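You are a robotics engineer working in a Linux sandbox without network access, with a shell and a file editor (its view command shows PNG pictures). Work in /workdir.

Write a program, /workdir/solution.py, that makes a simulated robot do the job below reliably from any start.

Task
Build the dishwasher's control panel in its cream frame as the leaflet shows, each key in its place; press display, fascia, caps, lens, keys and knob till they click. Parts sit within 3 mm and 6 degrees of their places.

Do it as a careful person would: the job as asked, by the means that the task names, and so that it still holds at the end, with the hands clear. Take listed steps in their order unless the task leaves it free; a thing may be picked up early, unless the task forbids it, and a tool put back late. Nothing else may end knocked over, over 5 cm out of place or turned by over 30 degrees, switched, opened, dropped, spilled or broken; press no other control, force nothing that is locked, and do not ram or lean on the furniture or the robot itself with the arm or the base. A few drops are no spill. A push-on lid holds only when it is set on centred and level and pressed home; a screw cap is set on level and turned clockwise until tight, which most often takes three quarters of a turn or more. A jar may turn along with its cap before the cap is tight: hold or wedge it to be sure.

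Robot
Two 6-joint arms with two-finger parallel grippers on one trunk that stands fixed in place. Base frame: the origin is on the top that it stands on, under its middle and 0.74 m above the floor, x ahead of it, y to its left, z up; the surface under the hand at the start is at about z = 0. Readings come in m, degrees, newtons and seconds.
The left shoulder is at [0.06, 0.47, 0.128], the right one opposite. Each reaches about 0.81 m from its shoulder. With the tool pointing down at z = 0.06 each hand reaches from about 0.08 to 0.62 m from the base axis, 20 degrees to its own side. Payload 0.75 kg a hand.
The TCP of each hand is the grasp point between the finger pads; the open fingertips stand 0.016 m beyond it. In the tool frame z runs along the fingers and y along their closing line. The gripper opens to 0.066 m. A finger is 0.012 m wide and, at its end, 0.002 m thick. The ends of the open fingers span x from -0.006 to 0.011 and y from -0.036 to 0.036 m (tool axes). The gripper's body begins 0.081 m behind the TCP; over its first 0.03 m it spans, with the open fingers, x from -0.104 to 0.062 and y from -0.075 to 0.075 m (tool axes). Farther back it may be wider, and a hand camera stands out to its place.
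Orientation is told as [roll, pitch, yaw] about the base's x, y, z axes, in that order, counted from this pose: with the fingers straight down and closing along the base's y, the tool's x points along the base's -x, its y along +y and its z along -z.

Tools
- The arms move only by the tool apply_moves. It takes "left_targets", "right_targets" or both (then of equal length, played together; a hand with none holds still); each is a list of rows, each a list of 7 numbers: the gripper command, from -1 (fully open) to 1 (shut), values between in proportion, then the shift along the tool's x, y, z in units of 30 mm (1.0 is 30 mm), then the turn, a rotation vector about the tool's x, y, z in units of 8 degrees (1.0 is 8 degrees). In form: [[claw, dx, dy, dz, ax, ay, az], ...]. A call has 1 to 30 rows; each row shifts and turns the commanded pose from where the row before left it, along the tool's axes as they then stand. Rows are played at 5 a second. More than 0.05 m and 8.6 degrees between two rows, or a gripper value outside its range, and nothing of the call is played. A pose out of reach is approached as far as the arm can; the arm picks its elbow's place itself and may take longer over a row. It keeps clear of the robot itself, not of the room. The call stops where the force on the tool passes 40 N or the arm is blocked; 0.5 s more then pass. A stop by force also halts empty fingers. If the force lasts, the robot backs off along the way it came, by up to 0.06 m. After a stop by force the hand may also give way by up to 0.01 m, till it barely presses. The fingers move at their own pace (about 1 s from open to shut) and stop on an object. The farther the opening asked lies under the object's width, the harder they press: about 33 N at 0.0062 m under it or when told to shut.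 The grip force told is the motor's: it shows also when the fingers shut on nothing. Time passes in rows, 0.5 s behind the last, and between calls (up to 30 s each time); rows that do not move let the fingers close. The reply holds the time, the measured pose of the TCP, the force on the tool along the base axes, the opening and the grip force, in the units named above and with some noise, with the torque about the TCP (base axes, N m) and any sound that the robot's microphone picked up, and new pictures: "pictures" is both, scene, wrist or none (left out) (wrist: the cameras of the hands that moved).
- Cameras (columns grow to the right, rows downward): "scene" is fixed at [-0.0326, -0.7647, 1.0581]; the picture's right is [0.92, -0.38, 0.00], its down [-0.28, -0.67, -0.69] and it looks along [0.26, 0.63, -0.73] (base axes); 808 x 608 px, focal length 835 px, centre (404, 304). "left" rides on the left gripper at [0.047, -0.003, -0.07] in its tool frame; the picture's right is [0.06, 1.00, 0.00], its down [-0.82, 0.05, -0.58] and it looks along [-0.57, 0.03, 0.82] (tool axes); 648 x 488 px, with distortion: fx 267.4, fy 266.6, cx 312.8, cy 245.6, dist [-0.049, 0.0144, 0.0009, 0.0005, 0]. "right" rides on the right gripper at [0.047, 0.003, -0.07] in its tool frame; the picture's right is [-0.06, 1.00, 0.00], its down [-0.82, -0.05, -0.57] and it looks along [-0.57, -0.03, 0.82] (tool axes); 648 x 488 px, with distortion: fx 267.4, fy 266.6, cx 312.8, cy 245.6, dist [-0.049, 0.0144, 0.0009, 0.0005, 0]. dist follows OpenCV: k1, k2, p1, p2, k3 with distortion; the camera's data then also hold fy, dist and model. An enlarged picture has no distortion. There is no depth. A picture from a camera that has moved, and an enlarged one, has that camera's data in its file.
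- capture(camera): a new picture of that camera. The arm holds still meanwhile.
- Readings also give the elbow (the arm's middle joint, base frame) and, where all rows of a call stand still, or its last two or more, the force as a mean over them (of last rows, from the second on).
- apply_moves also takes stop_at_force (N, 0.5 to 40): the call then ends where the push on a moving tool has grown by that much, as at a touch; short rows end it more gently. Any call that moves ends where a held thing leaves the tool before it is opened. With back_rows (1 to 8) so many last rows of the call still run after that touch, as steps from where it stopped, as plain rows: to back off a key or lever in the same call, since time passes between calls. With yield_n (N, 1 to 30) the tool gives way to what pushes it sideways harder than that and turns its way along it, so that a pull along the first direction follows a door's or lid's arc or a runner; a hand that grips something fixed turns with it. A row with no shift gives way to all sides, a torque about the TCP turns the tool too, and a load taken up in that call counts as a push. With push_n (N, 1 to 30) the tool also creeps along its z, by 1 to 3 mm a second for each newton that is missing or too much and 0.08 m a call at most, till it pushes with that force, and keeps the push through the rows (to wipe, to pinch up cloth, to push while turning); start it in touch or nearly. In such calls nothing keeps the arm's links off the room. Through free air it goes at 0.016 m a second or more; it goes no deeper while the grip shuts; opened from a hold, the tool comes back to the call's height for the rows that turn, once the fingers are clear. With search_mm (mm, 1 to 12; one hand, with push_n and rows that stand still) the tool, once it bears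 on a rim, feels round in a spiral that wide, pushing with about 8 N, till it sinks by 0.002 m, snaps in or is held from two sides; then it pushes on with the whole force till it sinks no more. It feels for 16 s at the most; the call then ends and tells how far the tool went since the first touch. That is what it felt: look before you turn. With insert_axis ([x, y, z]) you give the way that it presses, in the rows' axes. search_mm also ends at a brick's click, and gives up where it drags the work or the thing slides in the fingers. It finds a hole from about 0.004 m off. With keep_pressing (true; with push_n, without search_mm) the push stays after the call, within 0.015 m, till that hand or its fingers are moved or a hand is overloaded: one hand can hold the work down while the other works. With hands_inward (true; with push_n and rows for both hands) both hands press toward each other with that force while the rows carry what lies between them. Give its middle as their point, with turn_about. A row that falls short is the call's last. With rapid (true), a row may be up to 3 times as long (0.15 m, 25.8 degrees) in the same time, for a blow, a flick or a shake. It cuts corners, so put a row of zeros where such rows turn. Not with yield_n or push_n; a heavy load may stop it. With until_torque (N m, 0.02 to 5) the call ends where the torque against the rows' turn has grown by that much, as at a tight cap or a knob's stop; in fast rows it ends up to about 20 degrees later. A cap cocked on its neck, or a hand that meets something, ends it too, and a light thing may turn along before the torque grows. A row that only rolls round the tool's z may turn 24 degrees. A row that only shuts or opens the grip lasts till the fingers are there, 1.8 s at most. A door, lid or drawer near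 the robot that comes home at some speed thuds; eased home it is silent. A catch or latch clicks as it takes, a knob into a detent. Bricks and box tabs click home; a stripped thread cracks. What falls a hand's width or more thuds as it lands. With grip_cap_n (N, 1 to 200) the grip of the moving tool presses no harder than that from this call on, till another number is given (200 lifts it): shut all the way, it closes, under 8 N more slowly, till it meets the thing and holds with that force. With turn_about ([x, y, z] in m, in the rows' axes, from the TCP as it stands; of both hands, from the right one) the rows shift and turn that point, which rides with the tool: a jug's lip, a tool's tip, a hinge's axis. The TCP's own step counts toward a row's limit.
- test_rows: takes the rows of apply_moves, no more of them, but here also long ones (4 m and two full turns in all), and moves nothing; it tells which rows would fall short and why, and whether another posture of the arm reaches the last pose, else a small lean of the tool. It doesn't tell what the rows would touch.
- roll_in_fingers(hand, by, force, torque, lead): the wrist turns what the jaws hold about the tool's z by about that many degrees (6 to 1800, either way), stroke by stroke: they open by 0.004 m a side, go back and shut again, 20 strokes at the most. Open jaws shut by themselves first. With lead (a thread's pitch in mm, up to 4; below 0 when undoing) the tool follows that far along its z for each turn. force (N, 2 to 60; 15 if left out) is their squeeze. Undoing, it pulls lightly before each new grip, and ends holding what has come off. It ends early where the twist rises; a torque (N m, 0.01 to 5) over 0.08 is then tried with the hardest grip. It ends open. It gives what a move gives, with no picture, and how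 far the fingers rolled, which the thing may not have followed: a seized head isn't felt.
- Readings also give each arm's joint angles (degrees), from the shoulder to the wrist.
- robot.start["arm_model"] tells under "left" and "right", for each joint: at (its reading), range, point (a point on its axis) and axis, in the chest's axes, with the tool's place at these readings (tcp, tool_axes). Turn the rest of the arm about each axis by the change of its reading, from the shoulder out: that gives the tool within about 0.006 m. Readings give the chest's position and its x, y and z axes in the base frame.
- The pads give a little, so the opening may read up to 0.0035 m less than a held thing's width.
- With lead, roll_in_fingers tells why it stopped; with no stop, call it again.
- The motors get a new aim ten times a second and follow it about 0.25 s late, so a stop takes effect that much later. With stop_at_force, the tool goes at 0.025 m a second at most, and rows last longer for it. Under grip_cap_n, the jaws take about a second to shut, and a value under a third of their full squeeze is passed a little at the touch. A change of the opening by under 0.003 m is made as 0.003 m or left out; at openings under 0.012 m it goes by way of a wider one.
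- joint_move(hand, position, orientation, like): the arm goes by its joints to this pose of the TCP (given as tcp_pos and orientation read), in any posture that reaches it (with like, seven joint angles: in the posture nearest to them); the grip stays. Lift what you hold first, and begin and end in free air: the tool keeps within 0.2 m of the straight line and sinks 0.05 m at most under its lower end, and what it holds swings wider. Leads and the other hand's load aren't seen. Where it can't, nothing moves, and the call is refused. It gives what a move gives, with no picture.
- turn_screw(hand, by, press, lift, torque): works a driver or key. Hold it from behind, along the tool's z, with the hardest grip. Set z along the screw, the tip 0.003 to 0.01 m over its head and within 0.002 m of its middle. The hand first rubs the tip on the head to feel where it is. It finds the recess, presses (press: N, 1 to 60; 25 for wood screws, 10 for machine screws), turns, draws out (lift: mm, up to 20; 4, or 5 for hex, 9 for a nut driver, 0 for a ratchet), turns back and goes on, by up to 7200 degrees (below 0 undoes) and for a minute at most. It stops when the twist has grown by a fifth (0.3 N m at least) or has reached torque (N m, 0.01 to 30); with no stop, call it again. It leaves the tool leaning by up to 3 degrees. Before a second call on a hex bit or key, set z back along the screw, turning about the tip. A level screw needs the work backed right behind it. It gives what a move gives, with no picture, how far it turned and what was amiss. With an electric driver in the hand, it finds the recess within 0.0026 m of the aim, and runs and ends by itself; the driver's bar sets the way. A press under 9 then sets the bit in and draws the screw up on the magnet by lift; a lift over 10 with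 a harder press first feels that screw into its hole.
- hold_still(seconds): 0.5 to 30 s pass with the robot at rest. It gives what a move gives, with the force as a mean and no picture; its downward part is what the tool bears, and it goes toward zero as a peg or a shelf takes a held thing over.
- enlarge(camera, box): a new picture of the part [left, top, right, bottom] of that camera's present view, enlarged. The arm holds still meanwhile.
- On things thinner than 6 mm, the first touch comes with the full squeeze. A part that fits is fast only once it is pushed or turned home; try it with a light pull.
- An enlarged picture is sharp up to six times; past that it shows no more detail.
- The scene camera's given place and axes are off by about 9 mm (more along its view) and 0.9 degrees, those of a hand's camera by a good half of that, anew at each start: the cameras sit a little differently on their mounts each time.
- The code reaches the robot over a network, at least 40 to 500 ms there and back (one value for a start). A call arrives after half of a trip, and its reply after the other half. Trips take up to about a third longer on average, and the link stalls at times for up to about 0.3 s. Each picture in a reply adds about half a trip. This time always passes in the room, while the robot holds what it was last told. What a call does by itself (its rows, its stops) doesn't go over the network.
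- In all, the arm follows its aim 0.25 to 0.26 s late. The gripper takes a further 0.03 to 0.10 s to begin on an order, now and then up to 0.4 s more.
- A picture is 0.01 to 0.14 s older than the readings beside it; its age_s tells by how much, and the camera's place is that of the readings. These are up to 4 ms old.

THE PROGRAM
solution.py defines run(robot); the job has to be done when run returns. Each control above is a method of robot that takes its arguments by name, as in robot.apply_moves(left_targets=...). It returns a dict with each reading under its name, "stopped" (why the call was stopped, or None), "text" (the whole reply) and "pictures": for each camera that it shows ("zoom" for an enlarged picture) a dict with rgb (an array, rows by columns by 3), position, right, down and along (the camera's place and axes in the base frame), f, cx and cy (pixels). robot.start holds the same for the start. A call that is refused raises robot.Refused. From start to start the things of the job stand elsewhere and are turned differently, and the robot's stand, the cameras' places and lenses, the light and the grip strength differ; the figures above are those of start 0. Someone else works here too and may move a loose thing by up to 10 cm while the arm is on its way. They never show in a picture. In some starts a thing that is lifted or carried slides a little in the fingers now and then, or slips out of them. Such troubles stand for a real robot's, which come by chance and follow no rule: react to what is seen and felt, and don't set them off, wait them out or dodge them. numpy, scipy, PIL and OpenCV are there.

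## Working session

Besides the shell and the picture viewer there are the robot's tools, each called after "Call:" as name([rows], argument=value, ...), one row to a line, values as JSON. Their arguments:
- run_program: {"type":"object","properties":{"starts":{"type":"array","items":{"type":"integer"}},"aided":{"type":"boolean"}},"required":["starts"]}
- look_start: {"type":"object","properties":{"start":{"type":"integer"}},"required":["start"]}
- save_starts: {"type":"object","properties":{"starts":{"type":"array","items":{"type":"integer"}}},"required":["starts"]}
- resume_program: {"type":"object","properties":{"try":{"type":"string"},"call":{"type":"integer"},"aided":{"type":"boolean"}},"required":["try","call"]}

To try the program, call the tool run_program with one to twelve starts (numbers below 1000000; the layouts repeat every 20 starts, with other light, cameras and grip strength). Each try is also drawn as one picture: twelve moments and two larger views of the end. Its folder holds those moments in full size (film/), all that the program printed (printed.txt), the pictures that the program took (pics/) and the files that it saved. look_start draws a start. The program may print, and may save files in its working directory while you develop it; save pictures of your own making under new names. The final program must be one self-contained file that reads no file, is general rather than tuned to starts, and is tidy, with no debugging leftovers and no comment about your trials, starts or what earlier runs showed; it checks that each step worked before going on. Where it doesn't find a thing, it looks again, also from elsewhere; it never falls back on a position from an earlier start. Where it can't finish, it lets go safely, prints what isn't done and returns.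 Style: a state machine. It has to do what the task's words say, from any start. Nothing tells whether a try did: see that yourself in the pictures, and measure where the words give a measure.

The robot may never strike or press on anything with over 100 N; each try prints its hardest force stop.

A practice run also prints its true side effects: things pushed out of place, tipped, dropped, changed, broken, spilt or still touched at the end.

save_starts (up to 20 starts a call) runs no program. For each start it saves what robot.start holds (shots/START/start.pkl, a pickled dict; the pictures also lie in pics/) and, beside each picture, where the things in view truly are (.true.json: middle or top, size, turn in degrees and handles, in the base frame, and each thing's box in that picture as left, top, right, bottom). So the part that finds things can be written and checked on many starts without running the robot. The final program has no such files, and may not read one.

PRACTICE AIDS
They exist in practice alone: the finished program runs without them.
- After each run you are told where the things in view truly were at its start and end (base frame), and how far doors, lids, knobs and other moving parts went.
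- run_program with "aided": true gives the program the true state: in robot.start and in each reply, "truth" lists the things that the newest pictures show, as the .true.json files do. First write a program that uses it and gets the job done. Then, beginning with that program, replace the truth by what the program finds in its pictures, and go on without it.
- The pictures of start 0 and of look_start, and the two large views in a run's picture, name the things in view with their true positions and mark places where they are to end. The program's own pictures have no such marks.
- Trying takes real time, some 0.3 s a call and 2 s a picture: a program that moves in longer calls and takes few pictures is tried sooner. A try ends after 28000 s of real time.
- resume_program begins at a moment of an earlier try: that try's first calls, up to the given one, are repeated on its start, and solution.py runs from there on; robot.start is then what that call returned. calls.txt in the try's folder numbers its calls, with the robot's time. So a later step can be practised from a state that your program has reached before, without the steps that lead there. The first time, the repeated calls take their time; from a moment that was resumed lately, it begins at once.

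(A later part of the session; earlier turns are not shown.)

```bash
cd /workdir && cat src/c_models.py src/d_chain.py
```

```text
# ---------------------------------------------------------------- the kit's parts
# Each part's origin is the middle of its foot; x runs along the panel, toward the knob.

KEY_PLACES = (-119, -88, -62, -36, 70)
KEY_ROW = -9
PINS = ((-129, -17), (58, -17))
SHAFT = 110
FASCIA_TOP = 15.7


def frame_shape():
    shape = Shape(2.0)
    shape.solid(0, 0, 320, 58, 0, 3)
    for i in (-1, 1):
        for x, half in ((160, 29), (157.1, 26), (143.5, 26), (137.7, 26)):
            shape.line((i * x, -half, 22), (i * x, half, 22))
        shape.solid(i * 158.55, 0, 2.9, 58, 0, 22)
        shape.solid(i * 140.6, 0, 5.8, 52, 0, 22)
        for rib in (35, 115):
            shape.solid(i * rib, 0, 4, 52, 0, 8)
            for side in (-2, 2):
                shape.line((i * rib + side, -26, 8), (i * rib + side, 26, 8))
        for j in (-1, 1):
            shape.solid(i * 89.15, j * 27.55, 141.7, 2.9, 0, 22)
            for a, b, y in ((18.3, 160, 29), (18.3, 137.7, 26.1), (143.5, 157.1, 26.1)):
                shape.line((i * a, j * y, 22), (i * b, j * y, 22))
            for y in (29, 26.1):
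                shape.line((i * 18.3, j * y, 3), (i * 18.3, j * y, 22))
            shape.line((i * 18.3, j * 29, 22), (i * 18.3, j * 26.1, 22))
        shape.line((-18.3, i * 29, 3), (18.3, i * 29, 3))
        shape.line((-125, i * 29, 0), (125, i * 29, 0))
    return shape


def board_shape():
    shape, top = Shape(), 1.5
    shape.block(0, 0, 270, 46, 0, top)
    for x, y in PINS:
        shape.circle(x, y, 2.5, top)
    for x, y, length, width in ((-75, 13, 97.1, 10.1), (18, 2, 57.1, 23.1)):
        shape.rectangle(x, y, length, width, top + 4)
        shape.rectangle(x, y, length + 4, width + 4, top + 4)
        for i in (-1, 1):
            shape.solid(x + i * (length / 2 + 1), y, 2, width + 4, top, top + 4)
            shape.solid(x, y + i * (width / 2 + 1), length + 4, 2, top, top + 4)
    pieces = [(x, KEY_ROW, 8, 8, 4.3) for x in KEY_PLACES] + [(SHAFT, 0, 13.7, 13.7, 7.5)]
    for x, y, length, width, height in pieces:
        shape.rectangle(x, y, length, width, top + height)
        shape.solid(x, y, length, width, top, top + height)
    posts = [(x, KEY_ROW, 1.8, 10) for x in KEY_PLACES] + [(SHAFT, 0, 3, 38.5), (88, 12, 4, 9), (90, -13, 3, 7)]
    for x, y, radius, height in posts:
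        shape.drum(x, y, radius, top, top + height)
    return shape


def fascia_shape():
    """The plate is solid but for the window, through which the display shows."""
    shape, top = Shape(), FASCIA_TOP
    shape.block(0, 0, 279, 58, top - 7, top)
    shape.boxes.clear()
    for low, length, width in ((top - 9, 56, 22), (top - 7, 67, 31)):
        high = top - 7 if low < top - 7 else top
        for a, b in ((-139.5, 18 - length / 2), (18 + length / 2, 139.5)):
            shape.solid((a + b) / 2, 0, b - a, 58, low, high)
        for a, b in ((-29, 2 - width / 2), (2 + width / 2, 29)):
            shape.solid(0, (a + b) / 2, 279, b - a, low, high)
        shape.rectangle(18, 2, length, width, high)
    for x in KEY_PLACES:
        shape.rectangle(x, KEY_ROW, 21, 15, top)
    for x in (-115, -88.4, -61.6, -35):
        shape.circle(x, 13, 1.95, top + 0.4)
    shape.circle(SHAFT, 0, 15.8, top + 4.5)
    shape.circle(SHAFT, 0, 4.85, top + 4.5)
    shape.drum(SHAFT, 0, 15.8, top, top + 4.5)
    return shape


def block_shape(length, width, bottom, top, rounding=0.0):
    shape = Shape(1.0)
    shape.block(0, 0, length, width, bottom, top, rounding)
    return shape


def guide_shape():
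    shape = block_shape(96, 9, 0, 8)
    for x in (-40, -13.3, 13.3, 40):
        shape.drum(x, 0, 2.5, 8, 12)
    return shape


def key_shape():
    shape = block_shape(20, 14, 1.0, 14, 1.5)
    shape.solid(0, 0, 20, 14, 1.5, 7)
    return shape


def ring_shape():
    shape = Shape(1.0)
    shape.circle(0, 0, 23, 6.4)
    shape.circle(0, 0, 16.6, 6.4)
    return shape


def knob_shape():
    shape = Shape(1.0)
    shape.circle(0, 0, 16.8, 18)
    shape.drum(0, 0, 17.5, 0, 17)
    return shape


@dataclass(frozen=True, eq=False)
class Kind:
    name: str
    shape: Shape
    face: tuple             # length, width and height of what shows from above
    colour: str
    tips: float = 0.0       # the fingertips' height over its foot when it is held
    entry: float = 0.0      # how far over its seat it first meets something
    period: float = 180.0   # the turn after which it is the same again; 0 if it is round
    rest: float = 0.0       # its foot's height over the mat where it is laid out
    bore: float = 0.0       # the width of the hole in its face
    presses: tuple = ()     # where along it to press till it clicks


FRAME = Kind('frame', frame_shape(), (320, 58, 22), 'light')
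BOARD = Kind('circuit board', board_shape(), (270, 46, 1.5), 'green', -3.0, 6.0, period=360, rest=8)
GUIDE = Kind('light guide', guide_shape(), (96, 9, 8), 'light', 3.5, 4.0)
DISPLAY = Kind('display', block_shape(56, 22, 1.0, 11.2), (56, 22, 11.2), 'dim', 5.0, 4.0, presses=(0,))
FASCIA = Kind('fascia', fascia_shape(), (279, 58, FASCIA_TOP), 'grey', 8.0, 7.0, period=360, presses=(-23,))
CAP = Kind('end cap', block_shape(20, 58, 8, 17, 1.2), (20, 58, 17), 'grey', 9.0, 8.0, presses=(0,))
LENS = Kind('lens', block_shape(66, 30, 0, 9), (66, 30, 9), 'amber', 4.5, 7.0, presses=(0,))
POWER_KEY, OPTION_KEY, START_KEY = (
    Kind(name, key_shape(), (20, 14, 14), colour, 7.0, 7.0, presses=(0,))
    for name, colour in (('power key', 'red'), ('option key', 'light'), ('start key', 'green')))
RING = Kind('dial ring', ring_shape(), (46, 46, 6.4), 'grey', 1.5, 4.5, period=0, bore=33)
KNOB = Kind('knob', knob_shape(), (36, 36, 18), 'grey', 8.0, 13.0, period=0, presses=(0,))


def finger_corners(opening, side):
    """A finger's outline in the hand's camera, from the middle of the tips, far edge first."""
    y = opening / 2 - 0.1
    corners = [(-16, y + 3.06, -30), (-5.1, y, 0), (5.1, y, 0), (5.1, y + 1.2, 0), (9.4, y + 12.1, -23)]
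    return np.array(corners) * (1, side, 1)


def finger_shape(opening):
    shape = Shape(1.0)
    for side in (-1, 1):
        corners = finger_corners(opening, side)
        for k in (0, 1, 3):
            shape.line(corners[k], corners[k + 1])
    return shape


def finger_shadow(opening, side):
    """A polygon that covers a whole finger as the hand's camera sees it."""
    corners = finger_corners(opening, side)
    root, out = corners[1] + 3 * (corners[0] - corners[1]), (0, 300 * side, 0)
    return np.vstack([root, corners[1:], corners[-1] + out, root + out])


# ---------------------------------------------------------------- kinematics

JOINTS = [0, 1, 3, 4, 5, 6]     # the listed joints that move
DOWN = turned('y', 180)         # the tool with its fingers straight down


class Chain:
    """The six joints of an arm; angles are in degrees."""

    def __init__(self, model, chest):
        self.home = np.array(model['at'])[JOINTS]
        self.limits = np.array(model['range'])[JOINTS]
        self.points = carry(chest, 1000 * np.array(model['point'])[JOINTS])
        self.axes = unit(np.array(model['axis'])[JOINTS]) @ chest[:3, :3].T
        axes = Rotation.from_matrix(np.array(model['tool_axes']).T).as_matrix()
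        self.tool = chest @ rigid(axes, 1000 * np.array(model['tcp']))

    def pose_and_slopes(self, angles):
        """The tool's pose, and its shift and turn for each degree of each joint."""
        turns = Rotation.from_rotvec(self.axes * (angles - self.home)[:, None], degrees=True).as_matrix()
        pose, axes, points = np.eye(4), [], []
        for turn, axis, point in zip(turns, self.axes, self.points):
            axes.append(pose[:3, :3] @ axis)
            points.append(carry(pose, point))
            pose = pose @ rigid(turn, point - turn @ point)
        pose = pose @ self.tool
        return pose, np.c_[np.radians(np.cross(axes, pose[:3, 3] - points)), axes].T

    def pose(self, angles):
        return self.pose_and_slopes(angles)[0]

    def solve(self, goal, angles):
        """The angles for a pose, found from nearby ones; None where the arm falls short."""
        angles = np.array(angles, float)
        for _ in range(40):
            pose, slopes = self.pose_and_slopes(angles)
            turn = twist_of(goal @ inverse(pose))[3:]
            step = np.linalg.lstsq(slopes, np.r_[goal[:3, 3] - pose[:3, 3], turn], rcond=1e-5)[0]
            angles += step * min(1, 20 / max(np.abs(step).max(), 1e-9))
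            if np.abs(step).max() < 1e-3:
                return angles if np.abs(goal - pose).max() < 0.1 else None
        return None
```

```bash
cd /workdir && cat src/e_arm.py src/f_calibration.py
```

```text
# ---------------------------------------------------------------- an arm

TIPS = shifted(3.6, 0, 16.0)    # the middle of the fingertips, from the TCP
WIDE_OPEN = 66.0
ROW_UNITS = np.array([30, 30, 30, 8, 8, 8])


class Trouble(Exception):
    """A step has not worked."""


def claw_for(opening):
    return float(np.clip(1 - 2 * opening / WIDE_OPEN, -1, 1))


class Arm:
    """An arm with its camera. Its poses are those of the fingertips, with the readings' errors taken out."""

    def __init__(self, robot, side):
        self.robot, self.side = robot, side
        start = robot.start
        chest = rigid(np.array(start['chest axes']).T, 1000 * np.array(start['chest position']))
        self.chain = Chain(start['arm_model'][side], chest)
        self.angles = self.chain.home
        self._read(start)
        self.aim = self.told        # the commanded pose, less the arm's droop
        self.claw = -1.0
        self.friction = np.array([0.15, 0.7, 0.42, 0.2, 0.2, 0.15])    # how far each joint trails its aim
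        self.heading = np.zeros(6)  # which way each joint went last
        data = start['pictures'][side]
        self.lens = data['f'], np.array([data['cx'], data['cy']]), np.array(data['rgb'].shape[1::-1])
        self.slack = (np.zeros(6),)
        self.shoulder = self.chain.points[1]
        self.told_mount = inverse(self.told) @ Picture(start['pictures'][side]).pose
        self.set_errors(np.zeros(15))

    def set_errors(self, errors):
        """Takes the errors of the arm's foot (4 values), its joints (5) and the camera's mount (6)."""
        self.errors = errors
        self.foot = planar(*errors[:4])
        self.offsets = np.r_[0, errors[4:9]]
        self.mount = inverse(TIPS) @ self.told_mount @ pose_of(errors[9:])

    def pose_at(self, angles):
        return self.foot @ self.chain.pose(angles + self.offsets) @ TIPS

    @property
    def pose(self):
        return self.pose_at(self.angles)

    def angles_for(self, pose, near=None):
        """The joint readings that put the fingertips at a pose; None where it is out of reach."""
        goal = inverse(self.foot) @ pose @ inverse(TIPS)
        if near is None:
            near = self.chain.home.copy()
            home, slopes = self.chain.pose_and_slopes(near)
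            near[5] += yaw_of(inverse(home) @ goal) * (slopes[3:, 5] @ home[:3, 2])
        angles = self.chain.solve(goal, near)
        if angles is None:
            return None
        angles = angles - self.offsets
        angles[5] = wrap(angles[5])
        low, high = self.chain.limits.T
        return angles if ((angles > low + 2) & (angles < high - 2)).all() else None

    def reaches(self, pose, bend=40):
        """Whether a pose can be had with the elbow still well bent."""
        angles = self.angles_for(pose)
        return angles is not None and angles[2] > bend

    def drawn_in(self, pose):
        """A pose to look from, moved toward the shoulder till it is within reach."""
        for _ in range(40):
            if self.reaches(pose):
                break
            pose = shifted(*10 * unit((self.shoulder - pose[:3, 3])[:2])) @ pose
        return pose

    # ---- calls

    def _read(self, reply):
        turn = Rotation.from_euler('xyz', reply[self.side + '_orientation'], degrees=True).as_matrix()
        self.told = rigid(turn, 1000 * np.array(reply[self.side + '_tcp_pos'])) @ DOWN
        listed = np.array(reply[self.side + '_joint angles'])[JOINTS]
        angles = self.chain.solve(self.told, listed)
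        self.angles = listed if angles is None else angles
        self.opening = 1000 * reply[self.side + '_opening']
        self.force = np.array(reply[self.side + '_force'])
        self.text, self.stopped = reply['text'], reply['stopped']

    def play(self, aims, **options):
        """Commands the TCP through poses; tells whether it was stopped on the way."""
        rows = []
        for aim in aims:
            twist = twist_of(inverse(self.aim) @ aim)
            count = int(max(np.linalg.norm(twist[:3]) / 49, np.linalg.norm(twist[3:]) / 8.5)) + 1
            part = pose_of(twist / count)
            for step in [part] * (count - 1) + [inverse(np.linalg.matrix_power(part, count - 1)) @ pose_of(twist)]:
                rows.append([self.claw] + (twist_of(step) / ROW_UNITS).tolist())
            self.aim = aim
        for first in range(0, len(rows), 30):
            try:
                reply = self.robot.apply_moves(**{self.side + '_targets': rows[first:first + 30]}, **options)
            except self.robot.Refused as refusal:
                self.aim = self.told
                raise Trouble(f'a move was refused ({refusal})') from None
            self._read(reply)
            if self.stopped:
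                self.aim = self.told
                return True
        return False

    # ---- moves

    def _way(self, start, angles, goal, pace):
        """Joint angles along a straight way."""
        end = self.angles_for(goal)
        if end is None:
            raise Trouble(f'the {self.side} hand cannot reach {np.round(goal[:3, 3])}')
        shift = goal[:3, 3] - start[:3, 3]
        swing = np.linalg.norm(self.chain.pose_and_slopes(angles)[1][3:] @ (end - angles))
        count = int(max(np.linalg.norm(shift) / pace, swing / 7.5)) + 1
        way = []
        for share in np.arange(1, count) / count:
            near = angles + share * (end - angles)
            between = self.angles_for(rigid(self.pose_at(near)[:3, :3], start[:3, 3] + share * shift), near)
            way.append(near if between is None else between)
        return way + [end]

    def move(self, *goals, pace=40.0, **options):
        """Goes straight from pose to pose, leading each joint by its friction, and ends with them slack."""
        start, way = self.pose, [self.angles]
        for goal in goals:
            way += self._way(start, way[-1], goal, pace)
            way.append(way[-1])
            start = goal
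        way.append(way[-1])
        aims, heading = [], np.zeros(6)
        for before, angles in zip(way, way[1:]):
            heading = np.where(np.abs(angles - before) > 0.03, np.sign(angles - before), heading)
            aims.append(self.chain.pose(angles + heading * self.friction))
        stopped = self.play(aims + [self.chain.pose(way[-1])], **options)
        self.slack = (heading, way[-1] - way[0], self.angles - way[-1])
        if not stopped and np.linalg.norm(self.told[:3, 3] - self.aim[:3, 3]) < 6:
            self.aim = self.told
        return stopped

    def settle(self, goal, across=0.6, turn=0.3, height=1.5, tries=6):
        """Repeats a small move in free air till the readings are close; learns the friction meanwhile."""
        for _ in range(tries):
            miss = twist_of(inverse(rigid(None, goal[:3, 3])) @ self.pose @ inverse(rigid(goal[:3, :3])))
            if np.abs(miss[:2]).max() < across and abs(miss[2]) < height and abs(miss[5]) < turn:
                return True
            before = self.slack[0]
            self.move(goal)
            heading, _, overshoot = self.slack
            self.friction += np.clip(0.06 * overshoot * (before * heading < 0) * -heading, -0.03, 0.03)
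        return False

    def set_opening(self, opening, **options):
        self.claw = claw_for(opening)
        self.play([self.aim] * 2, **options)

    # ---- pictures

    def placed(self, data):
        picture = Picture(data)
        picture.pose = self.pose @ self.mount @ inverse(self.told @ self.told_mount) @ picture.pose
        view = inverse(picture.pose) @ self.pose
        for side in (-1, 1):
            picture.blank(clip_ahead(carry(view, finger_shadow(self.opening, side))))
        return picture

    def capture(self):
        reply = self.robot.capture(camera=self.side)
        if self.side + '_tcp_pos' in reply:
            self._read(reply)
        return self.placed(reply['pictures'][self.side])

    def look(self, points):
        return self.enlarge(points)

    def enlarge(self, points):
        """An enlarged picture of the region round some points."""
        focal, centre, size = self.lens
        ahead = carry(inverse(self.pose @ self.mount), points)
        pixels = centre + focal * ahead[:, :2] / np.maximum(ahead[:, 2:], 10)
        low, high = np.clip([pixels.min(0), pixels.max(0)], 0, size)
        half = size / 2 * np.clip(((high - low) / size).max(), 0.25, 1)
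        middle = np.clip((low + high) / 2, half, size - half)
        box = np.r_[middle - half, middle + half].astype(int).tolist()
        return self.placed(self.robot.enlarge(camera=self.side, box=box)['pictures']['zoom'])


def clip_ahead(polygon, near=5.0):
    """The part of a polygon that lies in front of the camera."""
    kept = []
    for a, b in zip(np.roll(polygon, 1, 0), polygon):
        if (a[2] > near) != (b[2] > near):
            kept.append(a + (b - a) * (near - a[2]) / (b[2] - a[2]))
        if b[2] > near:
            kept.append(b)
    return np.array(kept)


# ---------------------------------------------------------------- calibration

ERROR_SIZES = np.array([25, 25, 4, 4] + [2.5] * 5 + [6] * 3 + [1] * 3)


def whitener(covariance):
    return np.linalg.inv(np.linalg.cholesky(covariance))


def fit_frame(picture, guess):
    """Finds the frame in a picture whose camera may be several degrees off."""
    swings = picture.pose @ grid_of((0, 0, 0, 5, 5, 5), (1, 1, 1, 0.5, 0.5, 1)) @ inverse(picture.pose)
    rough = best_pose(picture, FRAME.shape, guess, swings @ guess, 2.0)
    fits = [Fit([picture], FRAME.shape, rough @ shifted(z=lift), (10, 10, 10, 4, 4, 4), (8, 6, 4, 3))
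            for lift in (0, -8, 8)]
    return max(fits, key=lambda fit: fit.share)


def pins_shown(picture, pose):
    """How orange the picture is where the frame's pins would stand."""
    pixels = picture.project(carry(inverse(picture.pose) @ pose, [(x, y, 12) for x, y in PINS]))
    rgb = picture.colours(pixels[:, None] + np.array(list(itertools.product(range(-2, 3), repeat=2)))) + 8
    return float(((rgb[..., 0] > 2 * rgb[..., 2]).mean(1) * picture.shows(pixels)).sum())


class Calibration:
    """Finds an arm's errors from views of the frame and of its own fingertips."""

    def __init__(self, arm, frame):
        self.arm, self.frame = arm, frame
        self.views, self.pictures, self.tips = [], [], None
        self.pins = 0.0     # above zero if the frame faces the way it was taken to

    def add(self, picture):
        """Takes in a picture from the present pose; tells whether the frame was found in it."""
        arm = self.arm
        self._measure_tips(picture)
        fit = fit_frame(picture, self.frame)
        if fit.share < 0.6 or fit.count < 100:
            return False
        self.pins += pins_shown(picture, fit.pose) - pins_shown(picture, fit.pose @ turned('z', 180))
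        floor = np.diag(np.square([0.4, 0.4, 0.4, 0.15, 0.1, 0.1]))
        self.views.append((arm.angles, inverse(picture.pose) @ fit.pose, whitener(fit.covariance + floor)))
        arm.set_errors(least_squares(self._misses, arm.errors, loss='soft_l1', f_scale=2, x_scale=ERROR_SIZES).x)
        return True

    def _measure_tips(self, picture):
        if self.tips is not None and len(self.pictures) >= 4:
            return
        self.pictures.append(picture.seen_from(np.eye(4)))
        self.pictures[-1].free = np.ones_like(picture.free)
        shape, told = finger_shape(WIDE_OPEN), inverse(self.arm.told_mount) @ TIPS
        rough = best_pose(self.pictures[-1], shape, told, told @ grid_of((12, 12, 12, 0, 0, 0), [1.2] * 6), 1.5)
        fit = Fit(self.pictures, shape, told, (8, 8, 8, 1, 1, 1), (5, 3, 3), start=rough)
        if fit.share > 0.6:
            self.tips = fit.pose, whitener(fit.covariance + np.diag(np.square([0.3, 0.2, 0.3, 1, 1, 0.1])))
        else:
            self.pictures.pop()

    def _misses(self, errors):
        arm = self.arm
        arm.set_errors(errors)
        misses = [errors / ERROR_SIZES]
        for angles, seen, weights in self.views:
            misses.append(weights @ twist_of(inverse(arm.pose_at(angles) @ arm.mount @ seen) @ self.frame))
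        if self.tips is not None:
            misses.append(self.tips[1] @ twist_of(inverse(arm.mount @ self.tips[0])))
        return np.concatenate(misses)
```

```bash
cd /workdir && cat src/g_finding.py src/h_job.py
```

```text
# ---------------------------------------------------------------- finding things on the blue mat

MAT_HEIGHT = 22.0
CELL = 2.0      # of the view from above


def mat_colour(picture):
    rgb = picture.rgb[picture.free > 0][::7] + 1
    blue = (rgb[:, 2] > 1.15 * rgb[:, 0]) & (rgb[:, 2] > rgb[:, 1]) & (rgb[:, 2] > 60)
    return np.median(rgb[blue], axis=0) if blue.sum() > 100 else np.array([110.0, 140.0, 165.0])


def colour_classes(rgb, mat):
    """Sorts colours by how they differ from the mat's, which takes out the light and the camera's cast."""
    ratio = np.log((rgb + 8) / (mat + 8))
    red, green, light = ratio[..., 0] - ratio[..., 2], ratio[..., 1] - ratio[..., 2], ratio.mean(-1)
    classes = {'blue': (red < 0.22) & (green < 0.22),
               'green': (green > red + 0.1) & (green > 0.3),
               'red': red > green + 0.75,
               'amber': (green > 0.55) & (red > green - 0.1) & (red < green + 0.75)}
    classes['grey'] = ~np.any(list(classes.values()), axis=0)
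    classes['light'] = classes['grey'] & (light > -0.25)
    classes['dim'] = (classes['grey'] & ~classes['light']) | classes['amber']
    return classes


class TopView:
    """A picture as seen from straight above, for things at one height."""

    def __init__(self, picture, height):
        self.corner = picture.pose[:2, 3] - 420
        ticks = np.arange(0, 840, CELL)
        self.points = np.dstack(np.meshgrid(self.corner[0] + ticks, self.corner[1] + ticks) + (np.full((len(ticks),) * 2, height),))
        ahead = carry(inverse(picture.pose), self.points)
        pixels = picture.project(ahead)
        self.known = picture.shows(pixels, 8) & (ahead[..., 2] > 20)
        self.classes = colour_classes(picture.colours(pixels), mat_colour(picture))
        blue = cv2.erode((self.classes['blue'] & self.known).astype(np.uint8), np.ones((3, 3)))
        self.on_mat = np.zeros_like(blue)
        if blue.any():
            cv2.fillConvexPoly(self.on_mat, cv2.convexHull(cv2.findNonZero(blue)), 1)

    def share(self, cells, stencil):
        """For each place, the share of the stencil's known cells that are among the given ones."""
        known = cv2.filter2D(self.known.astype(np.float32), -1, stencil, borderType=cv2.BORDER_CONSTANT)
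        found = cv2.filter2D((cells & self.known).astype(np.float32), -1, stencil, borderType=cv2.BORDER_CONSTANT)
        return found / np.maximum(known, 1), known / stencil.sum()


def stencil(kind, yaw, margin):
    """The cells of a kind's face, grown by a margin."""
    length, width, _ = kind.face
    half = int((math.hypot(length, width) / 2 + 16) / CELL)
    x, y = np.meshgrid(*[np.arange(-half, half + 1) * CELL] * 2)
    if kind.period == 0:
        radius = np.hypot(x, y)
        depth = np.minimum(width / 2 - radius, radius - kind.bore / 2 if kind.bore else np.inf)
    else:
        cos, sin = math.cos(math.radians(yaw)), math.sin(math.radians(yaw))
        depth = np.minimum(length / 2 - np.abs(x * cos + y * sin), width / 2 - np.abs(y * cos - x * sin))
    return np.clip((depth + margin) / CELL + 0.5, 0, 1).astype(np.float32)


def sightings(picture, kind, barred=None):
    """Places where a patch of the kind's colour and size lies, the likeliest first, with their merits."""
    view = TopView(picture, MAT_HEIGHT + kind.rest + kind.face[2])
    coloured = view.classes[kind.colour]
    if barred is not None:
        view.known &= ~barred(view.points)
    yaws = np.arange(0, 180, 5 if kind.face[0] > 90 else 10) if kind.period else [0]
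    merits = []
    for yaw in yaws:
        inside, seen = view.share(coloured, stencil(kind, yaw, -0.5))
        around, _ = view.share(coloured, stencil(kind, yaw, 8) - stencil(kind, yaw, 2))
        merits.append((inside - around) * np.clip(seen / 0.85, 0, 1) * view.on_mat)
    merit, turn = np.max(merits, axis=0), np.argmax(merits, axis=0)
    found = []
    while merit.max() > 0.35 and len(found) < 4:
        cell = np.unravel_index(merit.argmax(), merit.shape)
        x, y, _ = view.points[cell]
        found.append((float(merit[cell]), planar(x, y, MAT_HEIGHT + kind.rest, yaws[turn[cell]])))
        merit[np.linalg.norm(view.points[..., :2] - (x, y), axis=2) < 0.4 * max(kind.face[:2]) + 8] = 0
    return found


# ---------------------------------------------------------------- the job


@dataclass(frozen=True, eq=False)
class Step:
    name: str
    kind: Kind
    seat: np.ndarray    # in the frame's axes


FASCIA_SEAT = 15.3
FACE = FASCIA_SEAT + FASCIA_TOP     # the height of the panel's face
STEPS = [Step('circuit board', BOARD, shifted(0, 0, 8)),
         Step('light guide', GUIDE, shifted(-75, 13, 9.5)),
         Step('display', DISPLAY, shifted(18, 2, 9.5)),
         Step('fascia', FASCIA, shifted(0, 0, FASCIA_SEAT)),
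         Step('left end cap', CAP, shifted(-150, 0, 14)),
         Step('right end cap', CAP, shifted(150, 0, 14)),
         Step('lens', LENS, shifted(18, 2, FACE - 7))]
STEPS += [Step(f'{label} key', kind, shifted(x, KEY_ROW, FACE - 7)) for label, kind, x in zip(
    ('On/Off', 'Half', 'Dry', 'Delay', 'Start'), [POWER_KEY] + [OPTION_KEY] * 3 + [START_KEY], KEY_PLACES)]
STEPS += [Step('dial ring', RING, shifted(SHAFT, 0, FACE)),
          Step('knob', KNOB, shifted(SHAFT, 0, FACE + 5))]

TRAVEL = MAT_HEIGHT + 72    # the height at which empty fingertips clear everything


def hand(x, y, z, heading, lean=0.0):
    """Fingertips that point down, leaning toward the heading; the camera is behind them."""
    return planar(x, y, z, heading) @ turned('y', -lean) @ DOWN


def at_height(pose, height):
    return shifted(z=height - pose[2, 3]) @ pose


def levelled(pose):
    return planar(*pose[:3, 3], yaw_of(pose))


def corners_of(kind, pose, margin):
    length, width, height = kind.face
    signs = np.array(list(itertools.product((-1, 1), (-1, 1), (0, 1))))
    return carry(pose, signs * (length / 2 + margin, width / 2 + margin, height))


class Job:
    """The state machine: each state is a method that returns the name of the next."""

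    def __init__(self, robot):
        self.robot = robot
        self.arms = [Arm(robot, 'left'), Arm(robot, 'right')]
        self.todo = list(STEPS)
        self.site = None        # where the frame was first seen, with y away from the robot
        self.frame = None       # its pose, as last seen by the working arm
        self.built = Shape().include(FRAME.shape)
        self.lookouts = []
        self.lying = None       # the pose of the part on the mat
        self.held = None        # its pose in the fingers
        self.troubles = 0

    def run(self):
        state = 'survey'
        while state != 'end':
            try:
                state = getattr(self, state)()
            except Trouble as trouble:
                print(f'{self.todo[0].name if self.todo else "parking"}: {trouble}')
                state = 'end'

    @property
    def kind(self):
        return self.todo[0].kind

    @property
    def seat(self):
        return self.frame @ self.todo[0].seat

    # ---- getting about

    def side_of(self, arm):
        """-1 or 1: at which end of the frame an arm stands."""
        return np.sign(carry(inverse(self.site), arm.shoulder)[0])

    def park(self, arm):
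        x, y, _ = arm.shoulder
        self.travel(arm, hand(x + 240, y, 200, 0))

    def use(self, arm):
        if arm is not self.arm:
            self.park(self.arm)
            self.arm = arm

    @staticmethod
    def travel(arm, goal):
        """Takes an empty hand to a pose by a way that clears everything."""
        ends = [arm.pose, goal]
        arm.move(*[at_height(pose, TRAVEL) for pose in ends if pose[2, 3] < TRAVEL - 3], goal)

    # ---- the survey

    def survey(self):
        self.site = self.find_frame()
        self.park(self.arms[1])
        pins = sum(self.calibrate(arm) for arm in self.arms[::-1])
        self.frame = self.site @ turned('z', 0 if pins >= 0 else 180)
        return 'find'

    def find_frame(self):
        for x, y in (None, None), (280, 100), (280, -100), (400, 100), (400, -100), (200, 250), (200, -250):
            for arm in self.arms:
                if x is None:
                    picture = arm.placed(self.robot.start['pictures'][arm.side])
                elif y * arm.shoulder[1] > 0:
                    self.use(arm)
                    self.travel(arm, arm.drawn_in(hand(x, y, 220, 0)))
                    picture = arm.capture()
                else:
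                    continue
                for _, guess in sightings(picture, FRAME)[:2]:
                    fit = fit_frame(picture, guess)
                    if fit.share > 0.7 and fit.count > 400:
                        return planar(*fit.pose[:2, 3], MAT_HEIGHT, wrap(yaw_of(fit.pose) + 90, 180) - 90)
        raise Trouble('the frame is nowhere to be seen')

    def calibrate(self, arm):
        self.use(arm)
        calibration, side = Calibration(arm, self.site), self.side_of(arm)
        inward = 90 + 90 * side
        views = [(60, 20, 140, 90, -8), (150, 10, 60, 90, -10), (90, 0, 90, inward, 0), (10, 0, 70, inward, 10),
                 (60, 0, 100, 90 - 80 * side, -10), (30, 20, 55, 90, 0), (110, 20, 120, 90, 0), (80, 0, 70, inward, 5)]
        for along, across, height, heading, lean in views:
            self.travel(arm, arm.drawn_in(self.site @ hand(side * along, across, height, heading, lean)))
            calibration.add(arm.capture())
            if len(calibration.views) == 6:
                break
        if len(calibration.views) < 4 or calibration.tips is None:
            raise Trouble(f'the {arm.side} camera cannot make out the frame and the fingers')
        self.look_round(arm)
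        return calibration.pins

    def look_round(self, arm, places=((280, 20), (280, 150))):
        self.use(arm)
        arm.claw = -1.0
        for along, across in places:
            self.travel(arm, arm.drawn_in(self.site @ hand(self.side_of(arm) * along, across, 180, 90)))
            self.lookouts.append(arm.capture())

    def in_frame(self, points):
        return (np.abs(carry(inverse(self.frame), points)[..., :2]) < (178, 36)).all(-1)

    # ---- fetching a part

    def find(self):
        if not self.todo:
            return 'finish'
        seen = [pair for picture in self.lookouts for pair in sightings(picture, self.kind, self.in_frame)]
        best = max([merit for merit, _ in seen], default=0)
        if best < 0.6:
            raise Trouble('the part is not in sight')
        good = [pose for merit, pose in seen if merit > best - 0.12]
        self.lying = self.facing_like_seat(min(good, key=lambda pose: np.linalg.norm((pose - self.seat)[:2, 3])))
        return 'approach'

    def facing_like_seat(self, pose):
        turn = wrap(yaw_of(pose) - yaw_of(self.seat), 180) if self.kind.period else 0
        return planar(*pose[:3, 3], yaw_of(self.seat) + turn)

    def grips(self, arm):
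        """Ways to hold the part, in its axes, the most natural first."""
        inward = 180 * (carry(inverse(self.frame), arm.shoulder)[0] > 0)
        return [hand(0, 0, self.kind.tips + 5 * math.sin(math.radians(abs(lean))), heading, lean)
                for heading, lean in ((inward, 0), (inward, 10), (inward, 20), (inward + 180, 0))]

    def choose_grip(self, *places):
        for rank in range(4):
            for arm in sorted(self.arms, key=lambda arm: np.linalg.norm(arm.shoulder - places[0][:3, 3])):
                grip = self.grips(arm)[rank]
                if all(arm.reaches(shifted(z=lift) @ place @ grip) for place in places for lift in (0, 45)):
                    return arm, grip
        return None, None

    def approach(self):
        kind = self.kind
        arm, self.grip = self.choose_grip(self.lying, self.seat)
        self.relay = arm is None
        if self.relay:
            arm, self.grip = self.choose_grip(self.lying, self.middle_place())
        if arm is None:
            raise Trouble('the part is out of reach')
        self.use(arm)
        arm.claw = claw_for(kind.face[1] + 16)
        self.travel(arm, shifted(z=kind.face[2] - kind.tips + 22) @ self.lying @ self.grip)
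        picture = arm.look(corners_of(kind, self.lying, 15))
        search = self.lying @ grid_of((8, 8, 0, 0, 0, 8 if kind.period else 0), (0.8, 0.8, 1, 1, 1, 1))
        rough = best_pose(picture, kind.shape, self.lying, search, picture.focal / 250)
        fit = Fit([picture], kind.shape, rough, (3, 3, 1.2, 0.4, 0.4, 3), picture.reaches(2.5))
        if fit.share < 0.5:
            raise Trouble('the part is not where it was seen')
        self.lying = fit.pose
        return 'grasp'

    def middle_place(self):
        middle = carry(inverse(self.site), np.mean([arm.shoulder for arm in self.arms], axis=0))
        return self.facing_like_seat(self.site @ shifted(middle[0], 68, 0))

    def grasp(self):
        arm, kind = self.arm, self.kind
        goal = levelled(self.lying) @ self.grip
        arm.settle(shifted(z=kind.face[2] - kind.tips + 6) @ goal, across=1.2, turn=1.0, height=3)
        arm.move(goal, pace=8)
        arm.settle(goal, across=1.5, turn=1.0, height=1.0, tries=3)
        arm.set_opening(0)
        if not self.holds():
            raise Trouble('the fingers did not get hold of it')
        self.held = inverse(arm.pose) @ self.lying
        twist = twist_of(self.grip @ self.held)
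        self.held = inverse(self.grip) @ pose_of(twist * (1, 0, 1, 1, 1, 0))
        self.forget(corners_of(kind, self.lying, 5))
        return 'hand_over' if self.relay else 'bring'

    def holds(self):
        return -4.5 < self.arm.opening - self.kind.face[1] < 2.5

    def forget(self, corners):
        """Paints a part that has been taken away out of the lookouts."""
        for picture in self.lookouts:
            ahead = carry(inverse(picture.pose), np.vstack([corners, corners + (0, 0, 40 * (self.kind is BOARD))]))
            if ahead[:, 2].min() > 20:
                outline = cv2.convexHull(picture.project(ahead).astype(np.int32))
                cv2.fillConvexPoly(picture.rgb, outline, mat_colour(picture).tolist())

    # ---- carrying it

    def clear_height(self, start, goal):
        """How high the part's foot must be carried between two places."""
        tops = np.vstack([self.built.rows[:, :3]] + [(x, y, top) for x, y, _, _, top in self.built.drums])
        tops = carry(self.frame, tops)
        height = MAT_HEIGHT + 20
        for share in np.linspace(0, 1, 40):
            local = carry(inverse(rigid(goal[:3, :3], start[:3, 3] + share * (goal - start)[:3, 3])), tops)
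            near = (np.abs(local[:, :2]) < np.array(self.kind.face[:2]) / 2 + (20, 25)).all(1)
            height = tops[near, 2].max(initial=height)
        return height + 8 - min(self.kind.tips, 0)

    def carry_to(self, place):
        start = levelled(self.arm.pose @ self.held)
        height = self.clear_height(start, place)
        self.arm.move(*[at_height(pose, height) @ inverse(self.held) for pose in (start, place)], pace=30)
        self.check_hold()

    def check_hold(self):
        if self.arm.opening < self.kind.face[1] - 4.5:
            self.held = None
            raise Trouble('it slipped out of the fingers')

    def hand_over(self):
        place = self.middle_place()
        self.carry_to(place)
        self.arm.move(shifted(z=-1.5) @ place @ inverse(self.held), pace=8)
        self.lying = self.arm.pose @ self.held
        self.lying = at_height(levelled(self.lying), MAT_HEIGHT)
        self.let_go()
        return 'approach'

    def let_go(self):
        arm = self.arm
        arm.set_opening(self.kind.face[1] + 6)
        self.held = None
        arm.move(shifted(z=self.kind.face[2] - self.kind.tips + 14) @ arm.pose, pace=12)

    def bring(self):
        if self.kind is FASCIA:
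            self.carry_to(self.seat @ shifted(y=55))
            self.measure()
        self.carry_to(self.seat)
        return 'align'

    def measure(self):
        """Sees anew where the part sits in the fingers and where the frame is."""
        arm, kind = self.arm, self.kind
        wide = arm.capture()
        self.check_hold()
        guess = arm.pose @ self.held
        close = wide if kind.face[0] > 100 else arm.enlarge(corners_of(kind, guess, 6))
        part = Fit([close], kind.shape, guess, (1.5, 0.5, 1.5, 1.5, 1.5, 1), close.reaches(2))
        self.held = inverse(arm.pose) @ part.pose
        frame = Fit([wide], self.built, self.frame, self.frame_doubt, wide.reaches(2.5), [(kind.shape, part.pose)])
        self.frame = frame.pose
        self.frame_doubt = frame.covariance + np.diag(np.square([0.4, 0.4, 0.4, 0.1, 0.1, 0.1]))
        return part, frame

    frame_doubt = np.diag(np.square([2, 2, 1.5, 0.4, 0.4, 0.5]))

    def over_seat(self, height):
        return self.seat @ shifted(z=height) @ inverse(self.held)

    def align(self):
        arm, kind = self.arm, self.kind
        self.measure()
        arm.move(self.over_seat(kind.entry + 5), pace=10)
        self.measure()
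        arm.settle(self.over_seat(kind.entry + 3.5), across=0.5, turn=math.degrees(0.8 / kind.face[0]) + 0.03, tries=8)
        return 'insert'

    def height_over_seat(self):
        return (inverse(self.seat) @ self.arm.pose @ self.held)[2, 3]

    def insert(self):
        arm = self.arm
        arm.move(self.over_seat(-3), pace=4)
        self.check_hold()
        if self.height_over_seat() > self.kind.entry - 1.5:
            raise Trouble('it did not go in')
        self.let_go()
        return 'press' if self.kind.presses else 'check'

    def press(self):
        arm, kind = self.arm, self.kind
        arm.claw = 1.0
        for along in kind.presses:
            spot = self.seat @ shifted(along, 0, kind.face[2]) @ at_height(self.grip, 0)
            arm.settle(shifted(z=12) @ spot, across=1.2, turn=2, height=3)
            arm.move(spot, pace=5)
            for force in (10, 20, 30):
                arm.play([arm.aim] * 8, push_n=force)
                if 'click' in arm.text:
                    break
            arm.aim = arm.told
            arm.move(shifted(z=25) @ spot, pace=20)
        return 'check'

    def check(self):
        arm, step = self.arm, self.todo[0]
        arm.claw = -1.0
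        arm.move(self.seat @ shifted(z=step.kind.face[2] + 30) @ at_height(self.grip, 0))
        picture = arm.capture()
        frame = Fit([picture], self.built, self.frame, Job.frame_doubt, picture.reaches(2.5), [(step.kind.shape, self.seat)])
        self.frame = frame.pose
        part = Fit([picture], step.kind.shape, self.seat, (0.7, 0.7, 3, 1, 1, 1), picture.reaches(3), [(self.built, self.frame)])
        self.built.include(step.kind.shape, step.seat)
        self.frame_doubt = Job.frame_doubt
        self.todo.pop(0)
        return 'find'

    def finish(self):
        self.park(self.arm)
        return 'end'


def run(robot):
    Job(robot).run()
```

```bash
cd /workdir && cat mk.py dbg.py vf.py dev.py; ls runs; ls runs/011_start1 | head -80
```

```text
import sys,glob,base64,re
# mk.py [upto] [statefile]   |   mk.py final
code=''.join(open(f).read() for f in sorted(glob.glob('/workdir/src/*.py')))
a=sys.argv[1:]
if a[:1]!=['final']:
    states=sorted(set(re.findall(r"'(\w+)'",' '.join(l for l in code[code.index('class Job'):].split('\n') if re.search(r"return '|state = '|else '",l))))&set(re.findall(r'    def (\w+)\(self\)',code)))
    code+=f"\nSTATES={states}\nUPTO={int(a[0]) if a else 99}\n"
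    code+="RESUME=%r\nFIRST=%r\n"%((base64.b64encode(open(a[1],'rb').read()).decode(),a[1][:-4].split('_')[-1]) if len(a)>1 else ('',''))
    code+=open('/workdir/dbg.py').read(); print(states)
open('/workdir/solution.py','w').write(code)

# ======================= development wrapper
import pickle, io, os, base64, time as _time
np.set_printoptions(precision=2,suppress=True,linewidth=200)
LOG=open('log.txt','w'); FITS=[]; NCALL=[0]; CLOCK=[0]; JOB=[None]; STATE=['']
def log(*a): print(f'[{NCALL[0]} {CLOCK[0]:.0f}s]',*a,file=LOG,flush=True)
class Spy:
    def __init__(s,r): s._r=r; s.start=r.start; s.Refused=r.Refused
    def __getattr__(s,n):
        def f(**k):
            NCALL[0]+=1; r=getattr(s._r,n)(**k); CLOCK[0]=r.get('clock',CLOCK[0])
            extra=[l for l in r['text'].split('\n') if l.strip() and not l.startswith(('left joints','right joints','left_','right_','clock','chest','picture'))]
            if n not in('capture','enlarge') and (extra or r.get('stopped')): log('   SAYS',extra,r.get('stopped'))
            return r
        return f
_fi=Fit.__init__
def _fit(s,pictures,shape,guess,doubt,reaches=(8,4,3),blockers=(),start=None):
    _fi(s,pictures,shape,guess,doubt,reaches,blockers,start)
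    if STATE[0]=='survey': return
    p=pictures[0]
    if not hasattr(p,'n'):
        p.n=NCALL[0]; cv2.imwrite(f'p{p.n:04d}.jpg',np.round(p.rgb).astype('uint8')[:,:,::-1],[cv2.IMWRITE_JPEG_QUALITY,97])
    J=JOB[0]; name='built' if shape is J.built else 'part'
    FITS.append(dict(n=p.n,state=STATE[0],step=len(STEPS)-len(J.todo),what=name,pic={k:(np.packbits(v) if k=='free' else v) for k,v in vars(p).items() if k!='rgb'},guess=guess,pose=s.pose,doubt=doubt,share=s.share,count=s.count,blockers=[b[1] for b in blockers],hand=J.arm.pose,frame=J.frame,opening=J.arm.opening))
    log(f'   fit {name} p{p.n} n={s.count} share={s.share:.2f} moved',twist_of(inverse(guess)@s.pose),'sd',np.sqrt(np.diag(s.covariance))[:3])
Fit.__init__=_fit
_play=Arm.play
def _pl(a,aims,**o):
    r=_play(a,aims,**o); J=JOB[0]
    if STATE[0] in VERBOSE and J.todo:
        t=twist_of(inverse(J.seat)@a.pose@(J.held if J.held is not None else inverse(at_height(J.grip,J.kind.face[2]))))
        log('   play',len(aims),o or '',t,'F',a.force,'open %.0f'%a.opening)
    return r
Arm.play=_pl
VERBOSE=('align','insert','press','seek')
def _dump(J):
    d={k:v for k,v in vars(J).items() if k not in('robot','lookouts','todo','built','arms','arm')}
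    d['arms']=[{k:(vars(v) if k=='chain' else v) for k,v in vars(a).items() if k!='robot'} for a in J.arms]
    d['arm']=J.arms.index(J.arm); d['done']=len(STEPS)-len(J.todo); d['call']=NCALL[0]
    d['lookouts']=[{**vars(p),'rgb':cv2.imencode('.jpg',np.round(p.rgb).astype('uint8'))[1],'free':cv2.imencode('.png',p.free)[1]} for p in J.lookouts]
    return pickle.dumps(d)
def _load(robot,b):
    d=pickle.loads(b); J=Job.__new__(Job); done=d.pop('done'); NCALL[0]=d.pop('call'); J.__dict__.update(d); J.robot=robot; J.arms=[]; J.lookouts=[]
    for ad in d['arms']:
        a=Arm.__new__(Arm); a.__dict__.update(ad); a.robot=robot; a.chain=Chain.__new__(Chain); a.chain.__dict__.update(ad['chain']); J.arms.append(a)
    for pd in d['lookouts']:
        p=Picture.__new__(Picture); p.__dict__.update(pd); p.rgb=cv2.imdecode(pd['rgb'],1).astype('float32'); p.free=cv2.imdecode(pd['free'],0); J.lookouts.append(p)
    J.arm=J.arms[d['arm']]; J.todo=STEPS[done:]; J.built=Shape().include(FRAME.shape)
    for st in STEPS[:done]: J.built.include(st.kind.shape,st.seat)
    return J
def _wrap(name):
    f=getattr(Job,name)
    def g(J):
        STATE[0]=name
        if name in('find','press','align'): open(f's{NCALL[0]:04d}_{name}.pkl','wb').write(_dump(J))
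        log(name.upper(),J.todo[0].name if J.todo else '',J.arm.side)
        if name=='find' and len(STEPS)-len(J.todo)>=UPTO: return 'finish'
        try: return f(J)
        except Trouble as t: log('TROUBLE',t); raise
    setattr(Job,name,g)
for _n in STATES: _wrap(_n)
def run(robot):
    robot=Spy(robot)
    if RESUME: J=_load(robot,base64.b64decode(RESUME)); first=J.survey; J.survey=lambda:FIRST
    else: J=Job(robot)
    JOB[0]=J
    try: J.run()
    finally:
        pickle.dump(FITS,open('fits.pkl','wb')); log('friction',[a.friction for a in J.arms])
from dev import *
def load(run):
    run=sorted(glob.glob(f'/workdir/runs/{run}*'))[0]; F=pickle.load(open(run+'/fits.pkl','rb'))
    for f in F: f['run']=run
    return F
def pic(f):
    p=Picture.__new__(Picture);p.__dict__.update(f['pic']);p.rgb=cv2.imread(f"{f['run']}/p{f['n']:04d}.jpg")[:,:,::-1].astype('float32')
    p.free=np.unpackbits(f['pic']['free']).reshape(p.rgb.shape[:2]);return p
def built(k):
    b=Shape().include(FRAME.shape)
    for st in STEPS[:k]: b.include(st.kind.shape,st.seat)
    return b
def item(f,which='pose'):
    k=f['step'];part=STEPS[min(k,13)].kind.shape
    return (part,f[which],[(built(k),b) for b in f['blockers']]) if f['what']=='part' else (built(k),f[which],[(part,b) for b in f['blockers']])
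if __name__=='__main__':
    ims=[];lab=[]
    for a in sys.argv[1:]:
        if '_' in a: F=load(a); continue
        raw=a.endswith('r'); n=int(a.rstrip('rg')); fs=[f for f in F if f['n']==n]
        last={f['what']:f for f in fs}.values()
        ims.append(draw(pic(fs[0]),[] if raw else [item(f,'guess' if a.endswith('g') else 'pose') for f in last]));lab.append(f"{a} {fs[0]['state']}")
    sheet(ims,labels=lab,c=2 if len(ims)==4 else 3)
import glob,pickle,sys,os
def load_src(upto=None):
    code=''.join(open(f).read() for f in sorted(glob.glob('/workdir/src/*.py')) if upto is None or os.path.basename(f)[0]<=upto)
    open('/workdir/_built.py','w').write(code)
load_src()
from _built import *
def draw(pic,items,scale=1,gam=0.75,spread=0.7):
    im=(255*(np.clip(pic.rgb,0,255)/255.)**gam).astype('uint8')[:,:,::-1].copy()
    im[pic.free==0]=(im[pic.free==0]*0.6+np.array([60,0,40])).astype('uint8')
    if scale!=1: im=cv2.resize(im,None,fx=scale,fy=scale,interpolation=cv2.INTER_CUBIC)
    for it in items:
        sh,pose=it[:2]
        t=Trace(pic,sh,pose,3,it[2] if len(it)>2 else ())
        if not len(t.index): continue
        m,w,_=t.misses(pose,spread)
        for p,mm,ww in zip(t.pixels,m,w):
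            cv2.circle(im,tuple(int(v) for v in ((p+0.5)*scale-0.5)*16),16,(0,255,255) if ww>0.1 and abs(mm)<1 else (0,0,255),-1,cv2.LINE_AA,4)
    return im
def sheet(ims,name='v/a.png',c=3,labels=None):
    H=max(i.shape[0] for i in ims);W=max(i.shape[1] for i in ims); out=[]
    for k,i in enumerate(ims):
        o=np.zeros((H,W,3),np.uint8);o[:i.shape[0],:i.shape[1]]=i
        if labels: cv2.putText(o,str(labels[k]),(5,18),0,0.55,(255,255,0),2)
        out.append(o)
    c=min(c,len(out))
    while len(out)%c: out.append(out[0]*0)
    cv2.imwrite('/workdir/'+name,np.vstack([np.hstack(out[i:i+c]) for i in range(0,len(out),c)]))
def ortho(pic,pose,x0,x1,y0,y1,z,res=6,grid=10):
    xs=np.arange(x0,x1,1/res);ys=np.arange(y1,y0,-1/res)
    X,Y=np.meshgrid(xs,ys);P=np.dstack([X,Y,X*0+z])
    uv=pic.project(carry(inverse(pic.pose)@pose,P))
    im=pic.colours(uv)*pic.shows(uv,0)[...,None]
    im=(255*(np.clip(im,0,255)/255.)**0.7).astype('uint8')[:,:,::-1].copy()
    if grid:
        for x in np.arange(np.ceil(x0/grid)*grid,x1,grid):
            u=int(round((x-x0)*res));im[::3,u]=(0,255,255);cv2.putText(im,'%g'%x,(u+2,12),0,0.4,(0,0,255))
        for y in np.arange(np.ceil(y0/grid)*grid,y1,grid):
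            v=min(int(round((y1-y)*res)),im.shape[0]-1);im[v,::3]=(0,255,255);cv2.putText(im,'%g'%y,(2,v-2),0,0.4,(0,0,255))
    return im
def aspic(d):
    p=Picture.__new__(Picture);p.__dict__.update(d);p.rgb=p.rgb.astype(np.float32);return p
def hand(x,y,z,yaw,lean=0): return planar(x,y,z,yaw)@turned('y',-lean)@DOWN
class Fake:
    Refused=KeyError
    def __init__(s,n): s.start=pickle.load(open(f'/workdir/shots/{n%20}/start.pkl','rb'))
np.set_printoptions(precision=2,suppress=True,linewidth=200)
002_start1
003_start0
004_start0
005_start0
006_start0
007_start0
008_start0
008_start1
008_start2
009_start0
009_start1
010_start0
010_start1
010_start2
010_start23
011_start0
011_start1
calls.txt
film
film.png
fits.pkl
log.txt
p0037.jpg
p0042.jpg
p0044.jpg
pics
printed.txt
s0035_find.pkl
s0041_align.pkl
solution.py
```

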